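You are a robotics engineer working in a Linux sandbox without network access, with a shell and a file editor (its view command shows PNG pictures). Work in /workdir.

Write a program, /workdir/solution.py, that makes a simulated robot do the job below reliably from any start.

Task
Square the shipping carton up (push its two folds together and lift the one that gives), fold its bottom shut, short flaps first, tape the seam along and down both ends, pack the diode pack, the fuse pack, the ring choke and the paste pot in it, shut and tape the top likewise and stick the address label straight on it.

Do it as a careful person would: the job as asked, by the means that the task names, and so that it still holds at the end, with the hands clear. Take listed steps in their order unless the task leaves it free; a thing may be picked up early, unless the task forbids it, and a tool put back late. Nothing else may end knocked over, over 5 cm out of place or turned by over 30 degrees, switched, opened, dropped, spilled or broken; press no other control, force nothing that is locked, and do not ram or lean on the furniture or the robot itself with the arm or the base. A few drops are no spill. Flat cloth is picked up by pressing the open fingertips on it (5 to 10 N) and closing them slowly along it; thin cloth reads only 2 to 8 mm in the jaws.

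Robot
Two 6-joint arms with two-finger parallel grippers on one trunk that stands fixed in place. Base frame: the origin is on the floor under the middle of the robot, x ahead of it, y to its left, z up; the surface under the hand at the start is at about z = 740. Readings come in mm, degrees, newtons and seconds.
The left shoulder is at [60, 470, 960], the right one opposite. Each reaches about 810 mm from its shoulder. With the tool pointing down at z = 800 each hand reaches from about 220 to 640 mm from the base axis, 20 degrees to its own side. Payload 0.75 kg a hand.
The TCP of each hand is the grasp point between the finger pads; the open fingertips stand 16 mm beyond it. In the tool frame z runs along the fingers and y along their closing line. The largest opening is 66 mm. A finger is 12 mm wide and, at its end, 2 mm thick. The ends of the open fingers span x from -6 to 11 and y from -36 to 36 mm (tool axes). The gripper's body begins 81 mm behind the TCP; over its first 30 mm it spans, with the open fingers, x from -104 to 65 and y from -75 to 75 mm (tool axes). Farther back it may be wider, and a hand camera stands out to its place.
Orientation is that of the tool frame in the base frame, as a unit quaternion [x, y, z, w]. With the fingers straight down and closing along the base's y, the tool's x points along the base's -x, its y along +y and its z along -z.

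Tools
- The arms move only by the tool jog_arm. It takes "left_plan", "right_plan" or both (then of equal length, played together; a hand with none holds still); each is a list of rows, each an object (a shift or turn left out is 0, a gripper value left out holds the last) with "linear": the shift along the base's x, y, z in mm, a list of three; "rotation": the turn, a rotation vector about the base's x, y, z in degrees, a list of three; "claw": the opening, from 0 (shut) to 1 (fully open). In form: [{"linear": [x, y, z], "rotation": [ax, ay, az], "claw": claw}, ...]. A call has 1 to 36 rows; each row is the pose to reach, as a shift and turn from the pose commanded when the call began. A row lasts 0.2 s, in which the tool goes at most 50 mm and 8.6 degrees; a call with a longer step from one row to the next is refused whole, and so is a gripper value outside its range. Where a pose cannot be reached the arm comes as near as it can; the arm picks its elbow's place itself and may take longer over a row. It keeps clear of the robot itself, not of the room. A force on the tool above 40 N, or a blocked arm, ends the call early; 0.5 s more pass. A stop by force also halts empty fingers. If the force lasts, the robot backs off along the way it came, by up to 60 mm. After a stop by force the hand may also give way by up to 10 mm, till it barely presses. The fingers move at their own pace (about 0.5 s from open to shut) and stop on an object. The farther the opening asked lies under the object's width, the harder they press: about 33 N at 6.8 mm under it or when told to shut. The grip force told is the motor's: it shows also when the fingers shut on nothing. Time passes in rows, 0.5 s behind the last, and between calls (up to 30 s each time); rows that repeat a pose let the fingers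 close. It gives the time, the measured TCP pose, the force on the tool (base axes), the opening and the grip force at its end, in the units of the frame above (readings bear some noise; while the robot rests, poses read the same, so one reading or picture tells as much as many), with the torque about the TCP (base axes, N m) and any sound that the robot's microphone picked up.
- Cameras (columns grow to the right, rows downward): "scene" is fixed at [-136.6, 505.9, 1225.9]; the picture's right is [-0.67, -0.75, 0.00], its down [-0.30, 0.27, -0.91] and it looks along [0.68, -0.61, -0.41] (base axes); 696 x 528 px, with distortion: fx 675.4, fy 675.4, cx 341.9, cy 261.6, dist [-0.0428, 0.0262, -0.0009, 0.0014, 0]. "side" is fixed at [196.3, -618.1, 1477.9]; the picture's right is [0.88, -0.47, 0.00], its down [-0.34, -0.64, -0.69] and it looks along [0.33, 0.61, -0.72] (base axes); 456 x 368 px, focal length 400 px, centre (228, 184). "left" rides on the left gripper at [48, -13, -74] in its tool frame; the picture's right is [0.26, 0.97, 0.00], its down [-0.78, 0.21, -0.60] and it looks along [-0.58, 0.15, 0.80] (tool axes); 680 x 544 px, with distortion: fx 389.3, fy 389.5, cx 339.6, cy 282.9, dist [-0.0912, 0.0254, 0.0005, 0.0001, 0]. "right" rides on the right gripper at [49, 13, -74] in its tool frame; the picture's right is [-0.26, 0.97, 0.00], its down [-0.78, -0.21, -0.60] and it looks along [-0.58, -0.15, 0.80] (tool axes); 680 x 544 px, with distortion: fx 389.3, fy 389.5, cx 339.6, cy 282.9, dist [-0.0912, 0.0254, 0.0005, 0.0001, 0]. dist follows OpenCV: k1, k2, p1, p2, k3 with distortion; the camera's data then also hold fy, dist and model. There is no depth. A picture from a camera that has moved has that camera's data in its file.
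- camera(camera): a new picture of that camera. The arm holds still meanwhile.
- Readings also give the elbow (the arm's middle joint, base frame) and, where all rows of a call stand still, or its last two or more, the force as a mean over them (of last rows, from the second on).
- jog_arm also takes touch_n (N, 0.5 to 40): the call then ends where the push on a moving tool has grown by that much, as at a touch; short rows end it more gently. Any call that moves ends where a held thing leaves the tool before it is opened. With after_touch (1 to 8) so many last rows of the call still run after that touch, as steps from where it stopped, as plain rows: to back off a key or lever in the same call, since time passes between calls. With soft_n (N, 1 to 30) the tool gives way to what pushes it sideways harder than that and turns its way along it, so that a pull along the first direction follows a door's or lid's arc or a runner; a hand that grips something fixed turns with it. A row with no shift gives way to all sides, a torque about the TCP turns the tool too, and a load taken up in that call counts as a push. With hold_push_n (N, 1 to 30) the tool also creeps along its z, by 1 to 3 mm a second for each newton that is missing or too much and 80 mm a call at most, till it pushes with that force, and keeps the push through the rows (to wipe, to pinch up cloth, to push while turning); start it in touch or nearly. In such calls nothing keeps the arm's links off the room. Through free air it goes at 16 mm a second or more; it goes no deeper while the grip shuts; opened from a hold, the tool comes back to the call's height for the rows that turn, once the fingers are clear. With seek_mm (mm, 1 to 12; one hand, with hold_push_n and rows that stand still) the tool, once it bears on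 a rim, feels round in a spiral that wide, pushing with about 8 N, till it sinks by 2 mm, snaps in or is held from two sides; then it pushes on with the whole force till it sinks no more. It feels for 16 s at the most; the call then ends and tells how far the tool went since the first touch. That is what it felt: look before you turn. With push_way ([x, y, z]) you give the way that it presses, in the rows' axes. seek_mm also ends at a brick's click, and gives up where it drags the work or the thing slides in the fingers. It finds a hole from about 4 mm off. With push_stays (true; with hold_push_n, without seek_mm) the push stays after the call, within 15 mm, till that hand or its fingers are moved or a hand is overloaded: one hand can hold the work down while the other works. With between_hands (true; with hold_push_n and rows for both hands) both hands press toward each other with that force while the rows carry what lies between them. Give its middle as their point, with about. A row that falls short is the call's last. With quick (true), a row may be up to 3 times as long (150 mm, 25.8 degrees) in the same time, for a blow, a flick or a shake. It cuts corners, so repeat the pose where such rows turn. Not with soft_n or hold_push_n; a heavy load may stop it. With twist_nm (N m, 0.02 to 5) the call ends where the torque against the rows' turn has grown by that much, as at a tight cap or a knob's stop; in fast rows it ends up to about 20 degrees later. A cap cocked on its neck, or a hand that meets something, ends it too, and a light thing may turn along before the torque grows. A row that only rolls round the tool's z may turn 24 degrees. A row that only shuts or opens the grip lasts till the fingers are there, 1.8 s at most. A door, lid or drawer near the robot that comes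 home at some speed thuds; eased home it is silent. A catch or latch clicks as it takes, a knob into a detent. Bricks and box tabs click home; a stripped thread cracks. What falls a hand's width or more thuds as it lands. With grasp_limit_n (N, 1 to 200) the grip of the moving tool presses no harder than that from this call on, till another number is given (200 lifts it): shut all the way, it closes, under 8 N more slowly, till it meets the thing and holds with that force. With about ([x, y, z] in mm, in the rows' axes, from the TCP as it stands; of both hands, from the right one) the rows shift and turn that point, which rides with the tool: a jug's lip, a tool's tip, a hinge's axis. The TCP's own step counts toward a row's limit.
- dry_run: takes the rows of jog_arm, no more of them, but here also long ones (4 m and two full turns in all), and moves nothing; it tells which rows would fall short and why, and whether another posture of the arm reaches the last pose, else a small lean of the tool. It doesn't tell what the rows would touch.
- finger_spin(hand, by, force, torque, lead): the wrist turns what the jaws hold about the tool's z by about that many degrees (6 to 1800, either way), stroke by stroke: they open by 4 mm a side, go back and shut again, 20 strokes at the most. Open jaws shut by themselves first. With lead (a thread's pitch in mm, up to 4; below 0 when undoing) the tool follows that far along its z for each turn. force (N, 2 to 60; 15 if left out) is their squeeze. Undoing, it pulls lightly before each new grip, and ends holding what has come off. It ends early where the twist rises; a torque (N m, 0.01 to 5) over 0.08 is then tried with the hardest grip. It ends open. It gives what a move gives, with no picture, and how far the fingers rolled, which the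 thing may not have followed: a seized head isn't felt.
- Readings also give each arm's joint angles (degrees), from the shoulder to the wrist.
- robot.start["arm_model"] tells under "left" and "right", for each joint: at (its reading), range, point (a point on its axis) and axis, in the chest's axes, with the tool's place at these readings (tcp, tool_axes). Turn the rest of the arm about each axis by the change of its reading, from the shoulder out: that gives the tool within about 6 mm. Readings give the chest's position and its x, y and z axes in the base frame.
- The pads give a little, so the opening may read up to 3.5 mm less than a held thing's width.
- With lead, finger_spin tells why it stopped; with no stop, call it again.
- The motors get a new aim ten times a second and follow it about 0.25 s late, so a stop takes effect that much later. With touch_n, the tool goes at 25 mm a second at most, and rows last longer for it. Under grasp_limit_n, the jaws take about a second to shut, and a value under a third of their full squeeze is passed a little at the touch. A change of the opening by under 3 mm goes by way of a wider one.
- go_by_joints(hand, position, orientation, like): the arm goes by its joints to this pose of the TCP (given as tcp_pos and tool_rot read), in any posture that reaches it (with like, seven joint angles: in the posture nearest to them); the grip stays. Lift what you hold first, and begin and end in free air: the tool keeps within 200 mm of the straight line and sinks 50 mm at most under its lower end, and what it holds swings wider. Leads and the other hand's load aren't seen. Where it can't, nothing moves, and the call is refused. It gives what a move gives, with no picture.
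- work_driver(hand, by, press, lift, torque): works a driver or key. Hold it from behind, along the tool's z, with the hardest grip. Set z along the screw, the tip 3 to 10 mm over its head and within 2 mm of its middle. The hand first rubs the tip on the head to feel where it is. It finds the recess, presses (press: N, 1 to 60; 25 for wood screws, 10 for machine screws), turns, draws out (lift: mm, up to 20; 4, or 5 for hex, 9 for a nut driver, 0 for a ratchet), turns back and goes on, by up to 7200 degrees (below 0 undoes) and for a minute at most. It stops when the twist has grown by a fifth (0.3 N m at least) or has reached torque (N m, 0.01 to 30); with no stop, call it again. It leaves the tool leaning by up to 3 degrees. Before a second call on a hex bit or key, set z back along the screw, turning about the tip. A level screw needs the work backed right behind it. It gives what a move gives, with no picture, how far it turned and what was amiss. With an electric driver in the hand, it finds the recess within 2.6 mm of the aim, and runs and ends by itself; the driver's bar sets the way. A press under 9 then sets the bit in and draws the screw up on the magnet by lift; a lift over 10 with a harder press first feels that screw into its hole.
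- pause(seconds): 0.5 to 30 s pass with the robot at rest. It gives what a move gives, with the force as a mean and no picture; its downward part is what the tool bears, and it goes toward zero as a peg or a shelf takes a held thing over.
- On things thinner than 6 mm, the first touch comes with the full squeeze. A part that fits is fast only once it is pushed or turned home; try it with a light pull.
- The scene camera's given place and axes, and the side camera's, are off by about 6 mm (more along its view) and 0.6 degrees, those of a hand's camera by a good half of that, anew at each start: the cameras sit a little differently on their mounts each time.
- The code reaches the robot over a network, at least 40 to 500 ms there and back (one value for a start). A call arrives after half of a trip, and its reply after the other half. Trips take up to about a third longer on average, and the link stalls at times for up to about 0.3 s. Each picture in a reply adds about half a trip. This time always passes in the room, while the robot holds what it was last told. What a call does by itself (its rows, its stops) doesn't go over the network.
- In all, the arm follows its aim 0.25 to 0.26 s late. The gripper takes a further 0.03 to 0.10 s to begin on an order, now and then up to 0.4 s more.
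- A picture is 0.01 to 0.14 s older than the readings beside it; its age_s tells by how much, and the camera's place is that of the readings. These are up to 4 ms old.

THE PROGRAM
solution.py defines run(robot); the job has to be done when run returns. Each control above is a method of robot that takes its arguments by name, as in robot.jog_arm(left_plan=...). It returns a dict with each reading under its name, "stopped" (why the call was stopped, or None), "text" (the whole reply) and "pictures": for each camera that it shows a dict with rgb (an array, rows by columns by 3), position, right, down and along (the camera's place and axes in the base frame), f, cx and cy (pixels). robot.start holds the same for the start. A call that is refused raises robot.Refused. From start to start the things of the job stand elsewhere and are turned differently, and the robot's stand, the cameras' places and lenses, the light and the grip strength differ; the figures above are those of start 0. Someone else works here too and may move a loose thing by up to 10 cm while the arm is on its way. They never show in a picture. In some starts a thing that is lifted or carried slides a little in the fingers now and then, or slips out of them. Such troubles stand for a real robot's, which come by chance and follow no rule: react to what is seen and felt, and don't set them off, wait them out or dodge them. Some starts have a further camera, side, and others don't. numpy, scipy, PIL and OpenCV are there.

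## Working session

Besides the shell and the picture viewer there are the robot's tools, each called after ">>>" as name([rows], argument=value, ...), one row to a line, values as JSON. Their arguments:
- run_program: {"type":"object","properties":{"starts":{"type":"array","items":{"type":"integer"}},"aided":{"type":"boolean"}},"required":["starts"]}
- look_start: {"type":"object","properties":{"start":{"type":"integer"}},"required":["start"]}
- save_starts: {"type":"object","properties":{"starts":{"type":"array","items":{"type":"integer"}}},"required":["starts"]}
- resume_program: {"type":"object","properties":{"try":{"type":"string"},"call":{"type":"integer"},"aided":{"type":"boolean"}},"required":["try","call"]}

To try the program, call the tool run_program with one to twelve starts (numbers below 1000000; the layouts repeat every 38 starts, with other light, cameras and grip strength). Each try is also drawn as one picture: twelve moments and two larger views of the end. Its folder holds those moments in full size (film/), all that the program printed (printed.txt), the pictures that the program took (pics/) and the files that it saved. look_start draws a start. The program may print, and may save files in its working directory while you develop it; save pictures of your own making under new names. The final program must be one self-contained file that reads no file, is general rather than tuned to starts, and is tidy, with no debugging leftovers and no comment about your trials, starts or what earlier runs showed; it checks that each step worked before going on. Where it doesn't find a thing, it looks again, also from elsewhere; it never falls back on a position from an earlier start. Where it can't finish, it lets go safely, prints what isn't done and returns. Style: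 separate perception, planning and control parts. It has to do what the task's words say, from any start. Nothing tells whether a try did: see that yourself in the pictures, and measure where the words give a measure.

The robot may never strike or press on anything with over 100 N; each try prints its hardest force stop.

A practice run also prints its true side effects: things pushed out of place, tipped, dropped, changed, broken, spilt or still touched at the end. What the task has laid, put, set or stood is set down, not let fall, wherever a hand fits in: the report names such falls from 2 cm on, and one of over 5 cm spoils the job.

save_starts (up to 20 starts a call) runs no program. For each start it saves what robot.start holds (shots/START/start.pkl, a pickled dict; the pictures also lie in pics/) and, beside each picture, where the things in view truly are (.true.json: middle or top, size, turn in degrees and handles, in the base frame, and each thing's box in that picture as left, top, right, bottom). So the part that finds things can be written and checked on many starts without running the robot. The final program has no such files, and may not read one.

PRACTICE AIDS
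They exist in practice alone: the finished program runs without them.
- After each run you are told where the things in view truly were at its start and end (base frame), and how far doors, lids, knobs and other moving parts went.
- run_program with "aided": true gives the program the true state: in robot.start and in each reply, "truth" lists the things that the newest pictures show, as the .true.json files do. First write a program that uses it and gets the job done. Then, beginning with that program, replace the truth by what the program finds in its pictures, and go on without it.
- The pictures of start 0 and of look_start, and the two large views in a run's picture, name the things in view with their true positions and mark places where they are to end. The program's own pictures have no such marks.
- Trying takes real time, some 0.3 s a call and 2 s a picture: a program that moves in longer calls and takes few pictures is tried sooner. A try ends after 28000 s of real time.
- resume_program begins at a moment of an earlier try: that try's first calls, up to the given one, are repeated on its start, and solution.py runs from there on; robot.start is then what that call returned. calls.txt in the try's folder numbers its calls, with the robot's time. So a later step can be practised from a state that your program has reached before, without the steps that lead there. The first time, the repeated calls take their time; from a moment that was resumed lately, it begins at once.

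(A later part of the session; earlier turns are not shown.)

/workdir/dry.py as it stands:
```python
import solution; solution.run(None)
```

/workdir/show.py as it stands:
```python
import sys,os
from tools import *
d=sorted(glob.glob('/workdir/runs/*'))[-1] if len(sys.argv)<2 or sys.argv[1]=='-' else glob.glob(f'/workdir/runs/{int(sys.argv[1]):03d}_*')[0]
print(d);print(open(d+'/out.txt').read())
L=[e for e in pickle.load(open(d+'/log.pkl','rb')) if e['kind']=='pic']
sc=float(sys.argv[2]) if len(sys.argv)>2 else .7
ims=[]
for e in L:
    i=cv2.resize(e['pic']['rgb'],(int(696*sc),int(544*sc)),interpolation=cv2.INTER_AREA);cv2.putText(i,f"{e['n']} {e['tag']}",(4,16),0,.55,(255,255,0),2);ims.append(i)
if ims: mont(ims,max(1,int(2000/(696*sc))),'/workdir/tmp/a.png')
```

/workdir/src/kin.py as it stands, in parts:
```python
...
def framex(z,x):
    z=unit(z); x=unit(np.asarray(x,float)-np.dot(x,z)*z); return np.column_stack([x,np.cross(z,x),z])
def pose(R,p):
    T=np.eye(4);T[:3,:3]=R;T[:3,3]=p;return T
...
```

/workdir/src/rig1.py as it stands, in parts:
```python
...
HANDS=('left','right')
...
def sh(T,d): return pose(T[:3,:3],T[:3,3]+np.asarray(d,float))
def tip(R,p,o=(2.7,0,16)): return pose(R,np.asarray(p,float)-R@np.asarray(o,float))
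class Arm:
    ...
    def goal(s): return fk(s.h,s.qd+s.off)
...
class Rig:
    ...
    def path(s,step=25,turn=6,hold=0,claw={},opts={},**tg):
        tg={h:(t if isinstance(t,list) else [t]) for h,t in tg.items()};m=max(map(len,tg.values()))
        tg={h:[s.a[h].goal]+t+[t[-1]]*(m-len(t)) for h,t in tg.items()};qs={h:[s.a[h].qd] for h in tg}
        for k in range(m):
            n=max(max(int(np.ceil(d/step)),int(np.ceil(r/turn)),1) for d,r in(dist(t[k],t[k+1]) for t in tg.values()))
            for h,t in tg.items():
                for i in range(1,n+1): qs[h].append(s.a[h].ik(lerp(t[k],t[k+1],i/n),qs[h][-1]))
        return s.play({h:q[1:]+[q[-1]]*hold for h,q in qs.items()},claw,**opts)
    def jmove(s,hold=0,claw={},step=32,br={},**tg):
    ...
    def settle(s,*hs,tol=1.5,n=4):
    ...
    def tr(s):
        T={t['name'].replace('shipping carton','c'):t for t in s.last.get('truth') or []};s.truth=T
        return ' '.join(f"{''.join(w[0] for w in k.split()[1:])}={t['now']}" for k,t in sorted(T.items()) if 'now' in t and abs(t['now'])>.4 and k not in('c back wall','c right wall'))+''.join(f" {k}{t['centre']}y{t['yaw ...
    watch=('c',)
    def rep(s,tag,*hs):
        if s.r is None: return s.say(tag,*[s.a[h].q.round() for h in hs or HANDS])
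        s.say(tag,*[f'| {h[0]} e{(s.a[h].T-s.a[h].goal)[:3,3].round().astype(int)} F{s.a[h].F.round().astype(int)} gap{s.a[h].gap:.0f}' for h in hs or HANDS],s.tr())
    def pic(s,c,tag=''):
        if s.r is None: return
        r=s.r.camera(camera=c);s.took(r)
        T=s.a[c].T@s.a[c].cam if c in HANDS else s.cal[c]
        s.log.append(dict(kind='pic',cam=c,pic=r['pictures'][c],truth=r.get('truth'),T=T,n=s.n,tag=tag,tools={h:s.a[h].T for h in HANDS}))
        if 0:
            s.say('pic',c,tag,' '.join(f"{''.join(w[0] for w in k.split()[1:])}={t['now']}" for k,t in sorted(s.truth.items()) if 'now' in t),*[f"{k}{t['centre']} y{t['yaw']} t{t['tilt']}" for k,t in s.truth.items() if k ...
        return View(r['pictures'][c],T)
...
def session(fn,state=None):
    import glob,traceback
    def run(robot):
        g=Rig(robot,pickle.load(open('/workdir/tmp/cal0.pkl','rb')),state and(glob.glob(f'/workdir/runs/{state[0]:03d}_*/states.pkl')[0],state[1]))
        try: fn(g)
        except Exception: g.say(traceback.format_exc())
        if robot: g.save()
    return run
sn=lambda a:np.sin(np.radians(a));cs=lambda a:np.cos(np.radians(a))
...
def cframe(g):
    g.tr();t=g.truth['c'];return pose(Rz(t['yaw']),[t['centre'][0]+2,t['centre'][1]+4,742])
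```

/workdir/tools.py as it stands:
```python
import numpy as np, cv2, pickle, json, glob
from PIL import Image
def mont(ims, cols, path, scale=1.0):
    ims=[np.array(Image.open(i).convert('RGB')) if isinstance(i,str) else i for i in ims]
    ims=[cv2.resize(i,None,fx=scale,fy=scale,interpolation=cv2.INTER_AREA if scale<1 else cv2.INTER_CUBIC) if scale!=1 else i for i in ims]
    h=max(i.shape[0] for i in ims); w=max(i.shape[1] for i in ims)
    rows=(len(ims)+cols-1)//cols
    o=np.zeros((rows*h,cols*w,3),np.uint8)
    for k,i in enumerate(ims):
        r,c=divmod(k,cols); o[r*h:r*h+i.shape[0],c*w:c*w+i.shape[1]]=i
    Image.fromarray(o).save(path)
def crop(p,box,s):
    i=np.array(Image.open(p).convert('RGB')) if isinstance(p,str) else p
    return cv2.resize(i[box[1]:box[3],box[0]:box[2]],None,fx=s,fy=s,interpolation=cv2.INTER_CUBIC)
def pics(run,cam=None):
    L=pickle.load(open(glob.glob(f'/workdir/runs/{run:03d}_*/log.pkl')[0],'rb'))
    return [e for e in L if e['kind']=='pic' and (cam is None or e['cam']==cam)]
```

```bash
cd /workdir; python3 show.py - .8
```

```text
/workdir/runs/022_start0
59 WARN left margin 8 q5 42 jump 4 [ 79.  50.  71. -67.  46. 104.] [ 75.  62.  61. -70.  42. 104.]
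60 settle 0 [array([1.4, 0.4])]
60 in | l e[ 0  1 -1] F[-4 12  6] gap38 | r e[3 0 1] F[-7 -2  3] gap40 fbf=0.6 lw=20.6 c[483.0, -64.0, 742.0]y-85.0t0
60 WARN left margin 6 q5 42 jump 1 [ 75.  63.  61. -70.  42. 105.] [ 75.  64.  61. -71.  42. 106.]
61 pin | l e[ 3 -4 10] F[-2  9 10] gap38 | r e[4 0 1] F[-7 -2  3] gap40 lw=20.6 c[483.0, -64.0, 742.0]y-85.0t0
62 90 | r e[ 4 -5  0] F[-10  -7   0] gap40 lw=87.3 c[483.0, -63.0, 742.0]y-85.0t0
63 top100 | r e[ 7 -4  1] F[-10  -7   0] gap40 lw=97.4 c[483.0, -63.0, 742.0]y-85.0t0
64 free | r e[ 2 -1  1] F[3 0 2] gap40 lw=55.4 c[483.0, -63.0, 742.0]y-85.0t0
65 top112 | r e[ 6 -5  2] F[-8 -9  0] gap40  c[483.0, -63.0, 742.0]y-85.0t0
66 free | r e[ 2 -2 -1] F[12  5 -2] gap40 lw=66.3 c[483.0, -63.0, 742.0]y-85.0t0
67 top122 | r e[ 5 -5  2] F[-10  -8   2] gap40  c[483.0, -63.0, 742.0]y-85.0t0
68 free | r e[ 1 -2 -2] F[12  6 -2] gap40 lw=75.8 c[483.0, -63.0, 742.0]y-85.0t0
69 top130 | r e[ 6 -3  3] F[-10  -8   1] gap40 lw=127.4 c[483.0, -63.0, 742.0]y-85.0t0
71 free | r e[ 2 -2 -2] F[13  6 -2] gap40 lw=83.9 c[483.0, -63.0, 742.0]y-85.0t0
```

```bash
cd /workdir; cat > solution.py <<'E'
import sys; sys.path.insert(0,'/workdir/src')
from rig1 import *
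def job(g):
    C=cframe(g);u,w,z=C[:3,:3].T
    P=lambda a,b,c:app(C,[a,b,c])
    RR=g.R.goal[:3,:3];oR=(8,0,16)
    def arc(th,r=133,o=3.5): return tip(RR,P(100+r*cs(th)+o*sn(th),-15,3.5+r*sn(th)-o*cs(th)),oR)
    g.path(right=[arc(a) for a in np.linspace(85,50,6)],step=12,hold=1);g.rep('free','right')
    for top in(136,143,150):
        g.path(right=[arc(a) for a in np.linspace(70,top,12)],step=10,hold=1);g.rep(f'top{top}','right')
        if top==150: g.pic('scene')
        g.path(right=[arc(a) for a in np.linspace(top,60,12)],step=12,hold=1);g.rep('free','right')
        g.path(right=g.R.goal,hold=25);g.rep('later','right')
    g.pic('scene');g.pic('left')
run=session(job,(22,71))
E
sed -i "s/and k not in('c back wall','c right wall'))/and (k not in('c back wall','c right wall') or 'c left wall' not in T))/" src/rig1.py
```

```text
(no output)
```

>>> resume_program(try="022_start0", call=71, aided=true)

```text
start 0: the program ran to its end; ended at 181 s after 13 calls; force stops 0; side effects: none; picture: runs/023_start0/film.png
truly, at the start (base frame, mm): shipping carton middle [476.0, -103.0, 742.0], turned -80.0 degrees; diode pack middle [593.0, 246.0, 759.0], turned -83.0 degrees; shipping carton inside top [437.0, -110.0, 813.0], turned -80.0 degrees; fuse pack middle [604.0, 150.0, 760.0], turned -83.0 degrees; ring choke middle [517.0, 240.0, 756.0], turned -83.0 degrees; paste pot middle [528.0, 146.0, 760.0], turned -83.0 degrees; address label middle [344.0, 214.0, 815.0], turned -93.0 degrees; label feeder middle [370.0, 213.0, 777.0], turned -93.0 degrees; shipping carton left bottom flap middle [395.0, -87.0, 748.0], turned to 0.0 degrees (shut 90.0, open 0.0); shipping carton front bottom flap middle [396.0, -117.0, 742.0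], turned to 0.0 degrees (shut 90.0, open 0.0); shipping carton left wall middle [471.0, -74.0, 748.0], turned to 2.0 degrees (shut 90.0, open 0.0); shipping carton back bottom flap middle [419.0, -255.0, 751.0], turned to 0.0 degrees (shut 90.0, open 0.0); goods tray middle [560.0, 200.0, 746.0], turned -83.0 degrees; shipping carton left top flap middle [548.0, -61.0, 748.0], turned to 0.0 degrees (shut 90.0, open 0.0); shipping carton right bottom flap middle [428.0, -284.0, 744.0], turned to -0.0 degrees (shut 90.0, open 0.0); shipping carton back wall middle [499.0, -241.0, 751.0], turned to 178.0 degrees (shut 90.0, open 0.0)
truly, at the end (base frame, mm): shipping carton middle [492.0, -34.0, 742.0], turned -83.0 degrees; diode pack middle [593.0, 246.0, 759.0], turned -83.0 degrees; shipping carton inside top [453.0, -39.0, 813.0], turned -83.0 degrees; fuse pack middle [604.0, 150.0, 760.0], turned -83.0 degrees; ring choke middle [517.0, 240.0, 756.0], turned -83.0 degrees; paste pot middle [528.0, 146.0, 760.0], turned -83.0 degrees; address label middle [344.0, 214.0, 815.0], turned -93.0 degrees; shipping carton front bottom flap middle [411.0, -43.0, 742.0], turned to 0.8 degrees (shut 90.0, open 0.0); shipping carton right bottom flap middle [427.0, -144.0, 813.0], turned to 0.1 degrees (shut 90.0, open 0.0); shipping carton right wall middle [504.0, -135.0, 814.0], turned to 90.0 degrees (shut 90.0, open 0.0); shipping carton back bottom flap middle [411.0, -43.0, 885.0], turned to 0.0 degrees (shut 90.0, open 0.0); shipping carton right top flap middle [581.0, -126.0, 813.0], turned to -0.0 degrees (shut 90.0, open 0.0); shipping carton left bottom flap middle [404.0, 58.0, 814.0], turned to 0.0 degrees (shut 90.0, open 0.0); shipping carton back wall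 middle [492.0, -34.0, 885.0], turned to 90.0 degrees (shut 90.0, open 0.0); shipping carton left wall middle [481.0, 67.0, 814.0], turned to 90.0 degrees (shut 90.0, open 0.0); shipping carton front top flap middle [573.0, -25.0, 742.0], turned to 0.2 degrees (shut 90.0, open 0.0)
truly, parts that move: shipping carton left bottom flap turns from 90 (shut) to 0 (open) degrees: 0 at the start, 0 to 0 on the way, 0 at the end; shipping carton front bottom flap turns from 90 (shut) to 0 (open) degrees: 0 at the start, -0.1 to 0.8 on the way, 0.8 at the end; shipping carton left wall turns from 90 (shut) to 0 (open) degrees: 2 at the start, 2 to 135 on the way, 90 at the end; shipping carton back bottom flap turns from 90 (shut) to 0 (open) degrees: 0 at the start, 0 to 0 on the way, 0 at the end; shipping carton left top flap turns from 90 (shut) to 0 (open) degrees: 0 at the start, 0 to 0 on the way, 0 at the end; shipping carton right bottom flap turns from 90 (shut) to 0 (open) degrees: -0 at the start, -0 to 0.1 on the way, 0.1 at the end; shipping carton back wall turns from 90 (shut) to 0 (open) degrees: 178 at the start, 45 to 178 on the way, 90 at the end; shipping carton right wall turns from 90 (shut) to 0 (open) degrees: 20.7 at the start, 20.6 to 135 on the way, 90 at the end
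```

```bash
cd /workdir; python3 show.py - .8
```

```text
/workdir/runs/023_start0
72 free | r e[2 1 0] F[0 0 4] gap40 lw=72.4 c[483.0, -62.0, 742.0]y-85.0t0
73 top136 | r e[ 4 -2  3] F[-9 -7  2] gap40 lw=133.2 c[483.0, -62.0, 742.0]y-85.0t0
74 free | r e[3 0 0] F[10  4 -2] gap40 lw=81.0 c[483.0, -62.0, 742.0]y-85.0t0
75 later | r e[2 0 1] F[ 8  2 -2] gap40 lw=81.0 c[483.0, -62.0, 742.0]y-85.0t0
76 top143 | r e[ 9 -3 12] F[-2 -4  9] gap40 lw=135.0 c[487.0, -56.0, 742.0]y-83.0t0
77 free | r e[ 3 -1 -1] F[12  6 -2] gap40 lw=86.7 c[487.0, -56.0, 742.0]y-83.0t0
78 later | r e[ 2 -1  0] F[ 9  4 -3] gap40 lw=86.7 c[487.0, -56.0, 742.0]y-83.0t0
79 top150 | r e[14  0 22] F[ 5  0 17] gap40 lw=135.0 c[496.0, -38.0, 742.0]y-82.0t0
81 free | r e[ 0 -1 -1] F[12  5 -3] gap40 fbf=0.8 lw=90.0 c[492.0, -34.0, 742.0]y-83.0t0
82 later | r e[ 1 -1  1] F[ 6  2 -2] gap40 fbf=0.8 lw=90.0 c[492.0, -34.0, 742.0]y-83.0t0
```

```bash
cd /workdir
tail -15 runs/023*/calls.txt | cut -c1-100; cat > solution.py <<'E'
import sys; sys.path.insert(0,'/workdir/src')
from rig1 import *
def job(g):
    C=cframe(g);u,w,z=C[:3,:3].T
    B=C@pose(np.eye(3),[0,0,73.5])     # box centre
    def hands(B,d,az=40,lean=40):
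        o={}
        for h,s in(('left',-1),('right',1)):
            a=np.array([0,-sn(az),cs(az)]);n=np.array([s,0,0.])
            o[h]=B@tip(framex(-a*cs(lean)-n*sn(lean),-n),[s*(103.5+d),0,20],(8,0,16))
        return o
    g.path(left=[sh(g.L.goal,-w*40+z*15),sh(g.L.goal,-w*50+z*160)],right=sh(g.R.goal,z*70))
    H=hands(B,25);g.jmove(**{h:sh(T,z*110) for h,T in H.items()},claw=dict(left=.75,right=.75));g.rep('over')
    g.path(**H);g.settle('left','right');g.pic('scene')
    g.path(**hands(B,-2),step=8);g.rep('touch');g.path(**hands(B,-14),step=8);g.rep('squeeze')
    P=[]
    for a in np.arange(0,91,7.5):
        h=73.5*cs(a)+115*sn(a)+8;s=a/90
        P.append(hands(pose(Rz(-83-7*s)@Rx(-a),[B[0,3]*(1-s)+400*s,B[1,3]*(1-s)-70*s,742+h]),-14))
    g.path(**{h:[p[h] for p in P[:7]] for h in HANDS},step=12);g.rep('45');g.pic('scene')
    g.path(**{h:[p[h] for p in P[7:]] for h in HANDS},step=12);g.rep('90')
    B=pose(Rz(-90)@Rx(-90),[400,-70,742+113]);g.path(**hands(B,-14),step=4);g.rep('down')
    g.path(**hands(B,30),step=8);g.rep('free');g.pic('scene');g.pic('side')
run=session(job,(23,82))
E
python3 dry.py
```

```text
70 121.9 s camera
71 125.0 s jog_arm
72 128.2 s jog_arm
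73 134.5 s jog_arm
74 140.0 s jog_arm
75 145.9 s jog_arm
76 151.8 s jog_arm
77 157.3 s jog_arm
78 163.2 s jog_arm
79 169.1 s jog_arm
80 169.3 s camera
81 174.9 s jog_arm
82 180.8 s jog_arm
83 180.9 s camera
84 181.2 s camera
82 WARN left margin 7 q5 43 jump 3 [ 76.  63.  62. -71.  43. 107.] [ 80.  45.  64. -59.  53.  91.]
82 WARN left margin 26 q5 4 jump 6 [ 78.  44.  66. -53.  50.  90.] [ 40.  15. 109.  67.   4.  59.]
82 over [ 40.  15. 109.  67.   4.  59.] [ 23.  17. 106.  70.  32.  32.]
82 WARN left margin 14 q5 3 jump 39 [ 40.  17. 110. 105.   3.  20.] [ 40.  29. 113. 161.  14. -36.]
82 settle 0 [array([0., 0.]), array([0., 0.])]
82 touch [ 42.  32. 108. 167.  11. -40.] [ 27.  32. 107. 103.  29.  -2.]
82 WARN left margin 5 q5 10 jump 1 [ 43.  32. 107. 168.  11. -41.] [ 44.  33. 105. 170.  10. -42.]
82 squeeze [ 44.  33. 105. 170.  10. -42.] [ 28.  32. 106. 104.  28.  -1.]
82 WARN left margin 7 q5 5 jump 45 [ 44.  32. 105. 168.   9. -41.] [ 36.  34.  80.  45.  49. 108.]
82 45 [ 36.  34.  80.  45.  49. 108.] [24. 30. 87. 43. 63. 89.]
82 90 [ 33.  59.  50.  59.  87. 132.] [ 19.  46.  76.  50.  94. 112.]
82 down [ 33.  60.  50.  59.  86. 131.] [ 19.  47.  76.  50.  93. 111.]
82 free [ 29.  54.  61.  58.  86. 124.] [ 14.  45.  81.  47.  95. 107.]
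```

```bash
cd /workdir; ls; cat src/kin.py; cat src/rig1.py; cat solution.py
```

```text
ba1.py
ba2.py
ba3.py
ba4.py
dry.py
g1.py
g2.py
g3.py
g4.py
g5.py
g6.py
hull.py
pics
runs
shots
show.py
solution.py
src
start0
tmp
tools.py
import numpy as np, cv2, pickle, os, time
from scipy.spatial.transform import Rotation as Rot
np.set_printoptions(precision=1,suppress=True,linewidth=170)
def unit(v):
    v=np.asarray(v,float); return v/np.linalg.norm(v)
def rv(v): return Rot.from_rotvec(np.radians(v)).as_matrix()
def rotvec(R): return np.degrees(Rot.from_matrix(R).as_rotvec())
def frame(z,y):
    z=unit(z); y=unit(np.asarray(y,float)-np.dot(y,z)*z); return np.column_stack([np.cross(y,z),y,z])
def framex(z,x):
    z=unit(z); x=unit(np.asarray(x,float)-np.dot(x,z)*z); return np.column_stack([x,np.cross(z,x),z])
def pose(R,p):
    T=np.eye(4);T[:3,:3]=R;T[:3,3]=p;return T
def inv(T): return pose(T[:3,:3].T,-T[:3,:3].T@T[:3,3])
def app(T,p): return np.asarray(p,float)@T[:3,:3].T+T[:3,3]
def Ry(a):
    c,s=np.cos(np.radians(a)),np.sin(np.radians(a)); return np.array([[c,0,s],[0,1,0],[-s,0,c]])
def Rz(a):
    c,s=np.cos(np.radians(a)),np.sin(np.radians(a)); return np.array([[c,-s,0],[s,c,0],[0,0,1]])
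def Rx(a):
    c,s=np.cos(np.radians(a)),np.sin(np.radians(a)); return np.array([[1,0,0],[0,c,-s],[0,s,c]])
SIGN={'left':-1,'right':1}
SH={'left':np.array([60,470,960.]),'right':np.array([60,-470,960.])}
LO=np.array([-175,-104,2,-175,-105,-175.]);HI=np.array([175,70,178,175,126,175.])
UP=np.array([59.55,0,300.]);FORE=300.;TOOL=199.75
def chain(h,q):
    s=SIGN[h]; R1=Rz(s*q[0]);R2=R1@Ry(q[1]);E=SH[h]+R2@UP;R3=R2@Ry(q[2]);W=E+R3[:,2]*FORE
    R4=R3@Rz(s*q[3]);R5=R4@Ry(q[4]);R6=R5@Rz(s*q[5])
    pts=np.array([SH[h],SH[h],E,W,W,W]);ax=np.array([s*R1[:,2],R1[:,1],R2[:,1],s*R3[:,2],R4[:,1],s*R5[:,2]])
    return pose(R6,W+R6[:,2]*TOOL),pts,ax
def fk(h,q): return chain(h,q)[0]
def jac(h,q):
    T,P,A=chain(h,q); return np.vstack([np.cross(A,T[:3,3]-P).T/1000,A.T])
def ik_all(h,T):
    s=SIGN[h];W=T[:3,3]-T[:3,2]*TOOL-SH[h];a=np.degrees(np.arctan2(W[1],W[0]));r=np.hypot(W[0],W[1]);d=np.hypot(r,W[2])
    L=np.linalg.norm(UP);b=np.degrees(np.arctan2(UP[0],UP[2]))
    c=(d*d-L*L-FORE**2)/(2*L*FORE)
    if abs(c)>1: return []
    e=np.arccos(c);q2=np.degrees(np.arctan2(r,W[2])-np.arctan2(FORE*np.sin(e),L+FORE*c))-b;q3=np.degrees(e)+b
    M=(Rz(a)@Ry(q2+q3)).T@T[:3,:3];out=[]
    for g in(1,-1):
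        q5=g*np.degrees(np.arccos(np.clip(M[2,2],-1,1)));q4=np.degrees(np.arctan2(g*M[1,2],g*M[0,2]));q6=np.degrees(np.arctan2(g*M[2,1],-g*M[2,0]))
        out.append(np.array([s*a,q2,q3,s*q4,q5,s*q6]))
    return out
def margin(q): return min((q-LO).min(),(HI-q).min())
def ik(h,T,near):
    c=[q for q in ik_all(h,T) if margin(q)>0]
    return min(c,key=lambda q:np.abs(q-near).sum()) if c else None
def cam_pose(p): return pose(np.column_stack([p['right'],p['down'],p['along']]),p['position'])
from cam0 import *
import sys
HANDS=('left','right')
SAG=np.array([0,.13,.12,.7,.3,0]);LAG=np.array([.12,.7,.42,.15,.2,.1])
def grav(h,q):
    T,P,A=chain(h,q)
    pts=[(P[1]+P[2])/2,(P[2]+P[3])/2,P[3]+T[:3,2]*70];t=np.zeros(6)
    for p,mm,n in zip(pts,(.8,.9,.8),(2,3,6)):
        t[:n]+=np.einsum('ij,ij->i',A[:n],np.cross(p-P[:n],[0,0,-9.81e-3*mm]))
    return t
def lerp(A,B,s): return pose(rv(s*rotvec(B[:3,:3]@A[:3,:3].T))@A[:3,:3],A[:3,3]+s*(B[:3,3]-A[:3,3]))
def dist(A,B): return np.linalg.norm(A[:3,3]-B[:3,3]),np.linalg.norm(rotvec(A[:3,:3].T@B[:3,:3]))
def sh(T,d): return pose(T[:3,:3],T[:3,3]+np.asarray(d,float))
def tip(R,p,o=(2.7,0,16)): return pose(R,np.asarray(p,float)-R@np.asarray(o,float))
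class Arm:
    def __init__(s,h,rep,cal):
        s.h=h;s.off,s.cam=cal;s.update(rep);s.slack=np.zeros(6);s.qd=s.q.copy();s.cmd=fk(h,s.q-SAG*grav(h,s.q));s.claw=None
    def update(s,rep):
        h=s.h;q=np.delete(np.array(rep[h+'_joint angles']),2)
        T=pose(Rot.from_quat(rep[h+'_tool_rot']).as_matrix(),rep[h+'_tcp_pos'])
        J=jac(h,q);T0=fk(h,q);e=np.r_[(T[:3,3]-T0[:3,3])/1000,np.radians(rotvec(T[:3,:3]@T0[:3,:3].T))];W=np.array([1e4]*3+[700]*3)
        q=q+np.degrees(np.linalg.solve((J.T*W**2)@J+np.eye(6)*2000**2,(J.T*W**2)@e))
        s.q=q;s.gap=rep[h+'_finger_gap'];s.F=np.array(rep[h+'_ft_force']);s.M=np.array(rep[h+'_moment']);s.grip=rep[h+'_grip_force']
    @property
    def T(s): return fk(s.h,s.q+s.off)
    @property
    def goal(s): return fk(s.h,s.qd+s.off)
    def ik(s,T,near=None):
        q=ik(s.h,T,(s.qd if near is None else near)+s.off)
        if q is None: raise RuntimeError(f'no ik {s.h} {T[:3,3]} {T[:3,2]}')
        return q-s.off
    def aim(s,q,slack): return fk(s.h,q-SAG*grav(s.h,q)+LAG*slack)
    def observe(s,g): s.cmd=lerp(s.cmd,s.aim(s.q,s.slack),g)
class Rig:
    def __init__(s,robot,cal,state=None):
        s.r=robot;s.last=robot.start if robot else pickle.load(open('/workdir/shots/0/start.pkl','rb'));s.cal=cal;s.log=[];s.n=0
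        s.a={h:Arm(h,s.last,cal[h]) for h in HANDS}
        if state:
            S=pickle.load(open(state[0],'rb'));s.n=state[1];s.a=S[state[1]];T=s.a.pop('truth',None)
            if not robot: s.last=dict(truth=T or [dict(name='shipping carton',centre=[472,-61,742],yaw=-83,tilt=0)])
        s.L,s.R=s.a['left'],s.a['right'];s.states={};s.out=open('out.txt','w') if robot else sys.stdout
    def say(s,*a): print(s.n,*a,file=s.out,flush=True)
    def took(s,rep):
        s.n+=1
        if 't' in rep:
            s.last=rep
            for a in s.a.values(): a.update(rep)
        if rep.get('truth'): s.last['truth']=rep['truth']
        s.keep()
    def keep(s): s.states[s.n]=dict(pickle.loads(pickle.dumps(s.a)),truth=s.last.get('truth'))
    def play(s,qs,claw={},**kw):
        n=max(map(len,qs.values()));rows={}
        for h,p in qs.items():
            a=s.a[h];q0=a.qd;sl=a.slack;rows[h]=[]
            for q in p+[p[-1]]*(n-len(p)):
                sl=np.clip(sl+(q-q0)/.12,-1,1);q0=q;rows[h].append((q,sl,a.aim(q,sl)))
        for h,p in qs.items():
            m=min(margin(q) for q in p);s5=min(abs(q[4]) for q in p);j=np.abs(np.diff([s.a[h].qd]+p,axis=0)).max()
            if m<8 or s5<8 or j>25: s.say('WARN',h,'margin',round(m),'q5',round(s5),'jump',round(j),p[0].round(),p[-1].round())
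        if s.r is None:
            for h,p in qs.items(): s.a[h].q=s.a[h].qd=p[-1]
            return True
        for k in range(0,n,36):
            plans={}
            for h,rw in rows.items():
                a=s.a[h];c=a.cmd
                plans[h+'_plan']=[dict(linear=(t[:3,3]-c[:3,3]).tolist(),rotation=rotvec(t[:3,:3]@c[:3,:3].T).tolist(),**({'claw':claw[h]} if h in claw else {})) for _,_,t in rw[k:k+36]]
                a.qd,a.slack,a.cmd=rw[k:k+36][-1]
            rep=s.r.jog_arm(**plans,**kw);s.took(rep)
            extra=[l for l in rep['text'].split('\n') if not l.startswith(('stops so far','t:','left_','right_','chest','left joints','right joints'))]
            if extra: s.say('!!',extra)
            if rep['stopped'] or 'out of reach' in rep['text']:
                for h in rows: a=s.a[h];a.qd=a.q.copy();a.slack=a.slack*0;a.observe(1)
                s.keep()
                return False
        return True
    def path(s,step=25,turn=6,hold=0,claw={},opts={},**tg):
        tg={h:(t if isinstance(t,list) else [t]) for h,t in tg.items()};m=max(map(len,tg.values()))
        tg={h:[s.a[h].goal]+t+[t[-1]]*(m-len(t)) for h,t in tg.items()};qs={h:[s.a[h].qd] for h in tg}
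        for k in range(m):
            n=max(max(int(np.ceil(d/step)),int(np.ceil(r/turn)),1) for d,r in(dist(t[k],t[k+1]) for t in tg.values()))
            for h,t in tg.items():
                for i in range(1,n+1): qs[h].append(s.a[h].ik(lerp(t[k],t[k+1],i/n),qs[h][-1]))
        return s.play({h:q[1:]+[q[-1]]*hold for h,q in qs.items()},claw,**opts)
    def jmove(s,hold=0,claw={},step=32,br={},**tg):
        qs={}
        for h,T in tg.items():
            a=s.a[h];q0=a.qd;q1=T if T.ndim<2 else ([q-a.off for q in ik_all(h,T) if margin(q)>0 and q[4]*br.get(h,q0[4])>0] or [a.ik(T)])[0]
            for n in range(1,100):
                p=[q0+(q1-q0)*k/n for k in range(n+1)];P=[fk(h,q) for q in p]
                if all(dist(x,y)[0]<step and dist(x,y)[1]<6.5 for x,y in zip(P,P[1:])) and np.abs(q1-q0).max()/n<10: break
            qs[h]=p[1:]+[p[-1]]*hold
        ok=s.play(qs,claw)
        for h in tg: s.a[h].observe(.4)
        return ok
    def settle(s,*hs,tol=1.5,n=4):
        for k in range(n):
            bad=[h for h in hs if dist(s.a[h].T,s.a[h].goal)[0]>tol or dist(s.a[h].T,s.a[h].goal)[1]>.8]
            if not bad: break
            qs={}
            for h in bad:
                a=s.a[h];a.observe(1);qs[h]=[a.qd]*2;a.qd=a.q.copy()
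            s.play(qs)
        s.say('settle',k,[np.round(dist(s.a[h].T,s.a[h].goal),1) for h in hs])
    def tr(s):
        T={t['name'].replace('shipping carton','c'):t for t in s.last.get('truth') or []};s.truth=T
        return ' '.join(f"{''.join(w[0] for w in k.split()[1:])}={t['now']}" for k,t in sorted(T.items()) if 'now' in t and abs(t['now'])>.4 and (k not in('c back wall','c right wall') or 'c left wall' not in T))+''.join(f" {k}{t['centre']}y{t['yaw']}t{t['tilt']}" for k,t in T.items() if k in s.watch)
    watch=('c',)
    def rep(s,tag,*hs):
        if s.r is None: return s.say(tag,*[s.a[h].q.round() for h in hs or HANDS])
        s.say(tag,*[f'| {h[0]} e{(s.a[h].T-s.a[h].goal)[:3,3].round().astype(int)} F{s.a[h].F.round().astype(int)} gap{s.a[h].gap:.0f}' for h in hs or HANDS],s.tr())
    def pic(s,c,tag=''):
        if s.r is None: return
        r=s.r.camera(camera=c);s.took(r)
        T=s.a[c].T@s.a[c].cam if c in HANDS else s.cal[c]
        s.log.append(dict(kind='pic',cam=c,pic=r['pictures'][c],truth=r.get('truth'),T=T,n=s.n,tag=tag,tools={h:s.a[h].T for h in HANDS}))
        if 0:
            s.say('pic',c,tag,' '.join(f"{''.join(w[0] for w in k.split()[1:])}={t['now']}" for k,t in sorted(s.truth.items()) if 'now' in t),*[f"{k}{t['centre']} y{t['yaw']} t{t['tilt']}" for k,t in s.truth.items() if k in('c','red tape gun')])
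        return View(r['pictures'][c],T)
    def save(s):
        pickle.dump(s.log,open('log.pkl','wb'));pickle.dump(s.states,open('states.pkl','wb'))
def session(fn,state=None):
    import glob,traceback
    def run(robot):
        g=Rig(robot,pickle.load(open('/workdir/tmp/cal0.pkl','rb')),state and(glob.glob(f'/workdir/runs/{state[0]:03d}_*/states.pkl')[0],state[1]))
        try: fn(g)
        except Exception: g.say(traceback.format_exc())
        if robot: g.save()
    return run
sn=lambda a:np.sin(np.radians(a));cs=lambda a:np.cos(np.radians(a))
Z=np.array([0,0,1.])
def raw(g,n=5,**kw):
    hs=kw.pop('hands',HANDS)
    rep=g.r.jog_arm(**{h+'_plan':[{}]*n for h in hs},**kw);g.took(rep)
    g.say('!!',[l for l in rep['text'].split('\n') if not l.startswith(('stops so far','t:','left_','right_','chest','left joints','right joints'))])
def cframe(g):
    g.tr();t=g.truth['c'];return pose(Rz(t['yaw']),[t['centre'][0]+2,t['centre'][1]+4,742])
import sys; sys.path.insert(0,'/workdir/src')
from rig1 import *
def job(g):
    C=cframe(g);u,w,z=C[:3,:3].T
    B=C@pose(np.eye(3),[0,0,73.5])     # box centre
    def hands(B,d,az=40,lean=40):
        o={}
        for h,s in(('left',-1),('right',1)):
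            a=np.array([0,-sn(az),cs(az)]);n=np.array([s,0,0.])
            o[h]=B@tip(framex(-a*cs(lean)-n*sn(lean),-n),[s*(103.5+d),0,20],(8,0,16))
        return o
    g.path(left=[sh(g.L.goal,-w*40+z*15),sh(g.L.goal,-w*50+z*160)],right=sh(g.R.goal,z*70))
    H=hands(B,25);g.jmove(**{h:sh(T,z*110) for h,T in H.items()},claw=dict(left=.75,right=.75));g.rep('over')
    g.path(**H);g.settle('left','right');g.pic('scene')
    g.path(**hands(B,-2),step=8);g.rep('touch');g.path(**hands(B,-14),step=8);g.rep('squeeze')
    P=[]
    for a in np.arange(0,91,7.5):
        h=73.5*cs(a)+115*sn(a)+8;s=a/90
        P.append(hands(pose(Rz(-83-7*s)@Rx(-a),[B[0,3]*(1-s)+400*s,B[1,3]*(1-s)-70*s,742+h]),-14))
    g.path(**{h:[p[h] for p in P[:7]] for h in HANDS},step=12);g.rep('45');g.pic('scene')
    g.path(**{h:[p[h] for p in P[7:]] for h in HANDS},step=12);g.rep('90')
    B=pose(Rz(-90)@Rx(-90),[400,-70,742+113]);g.path(**hands(B,-14),step=4);g.rep('down')
    g.path(**hands(B,30),step=8);g.rep('free');g.pic('scene');g.pic('side')
run=session(job,(23,82))
```

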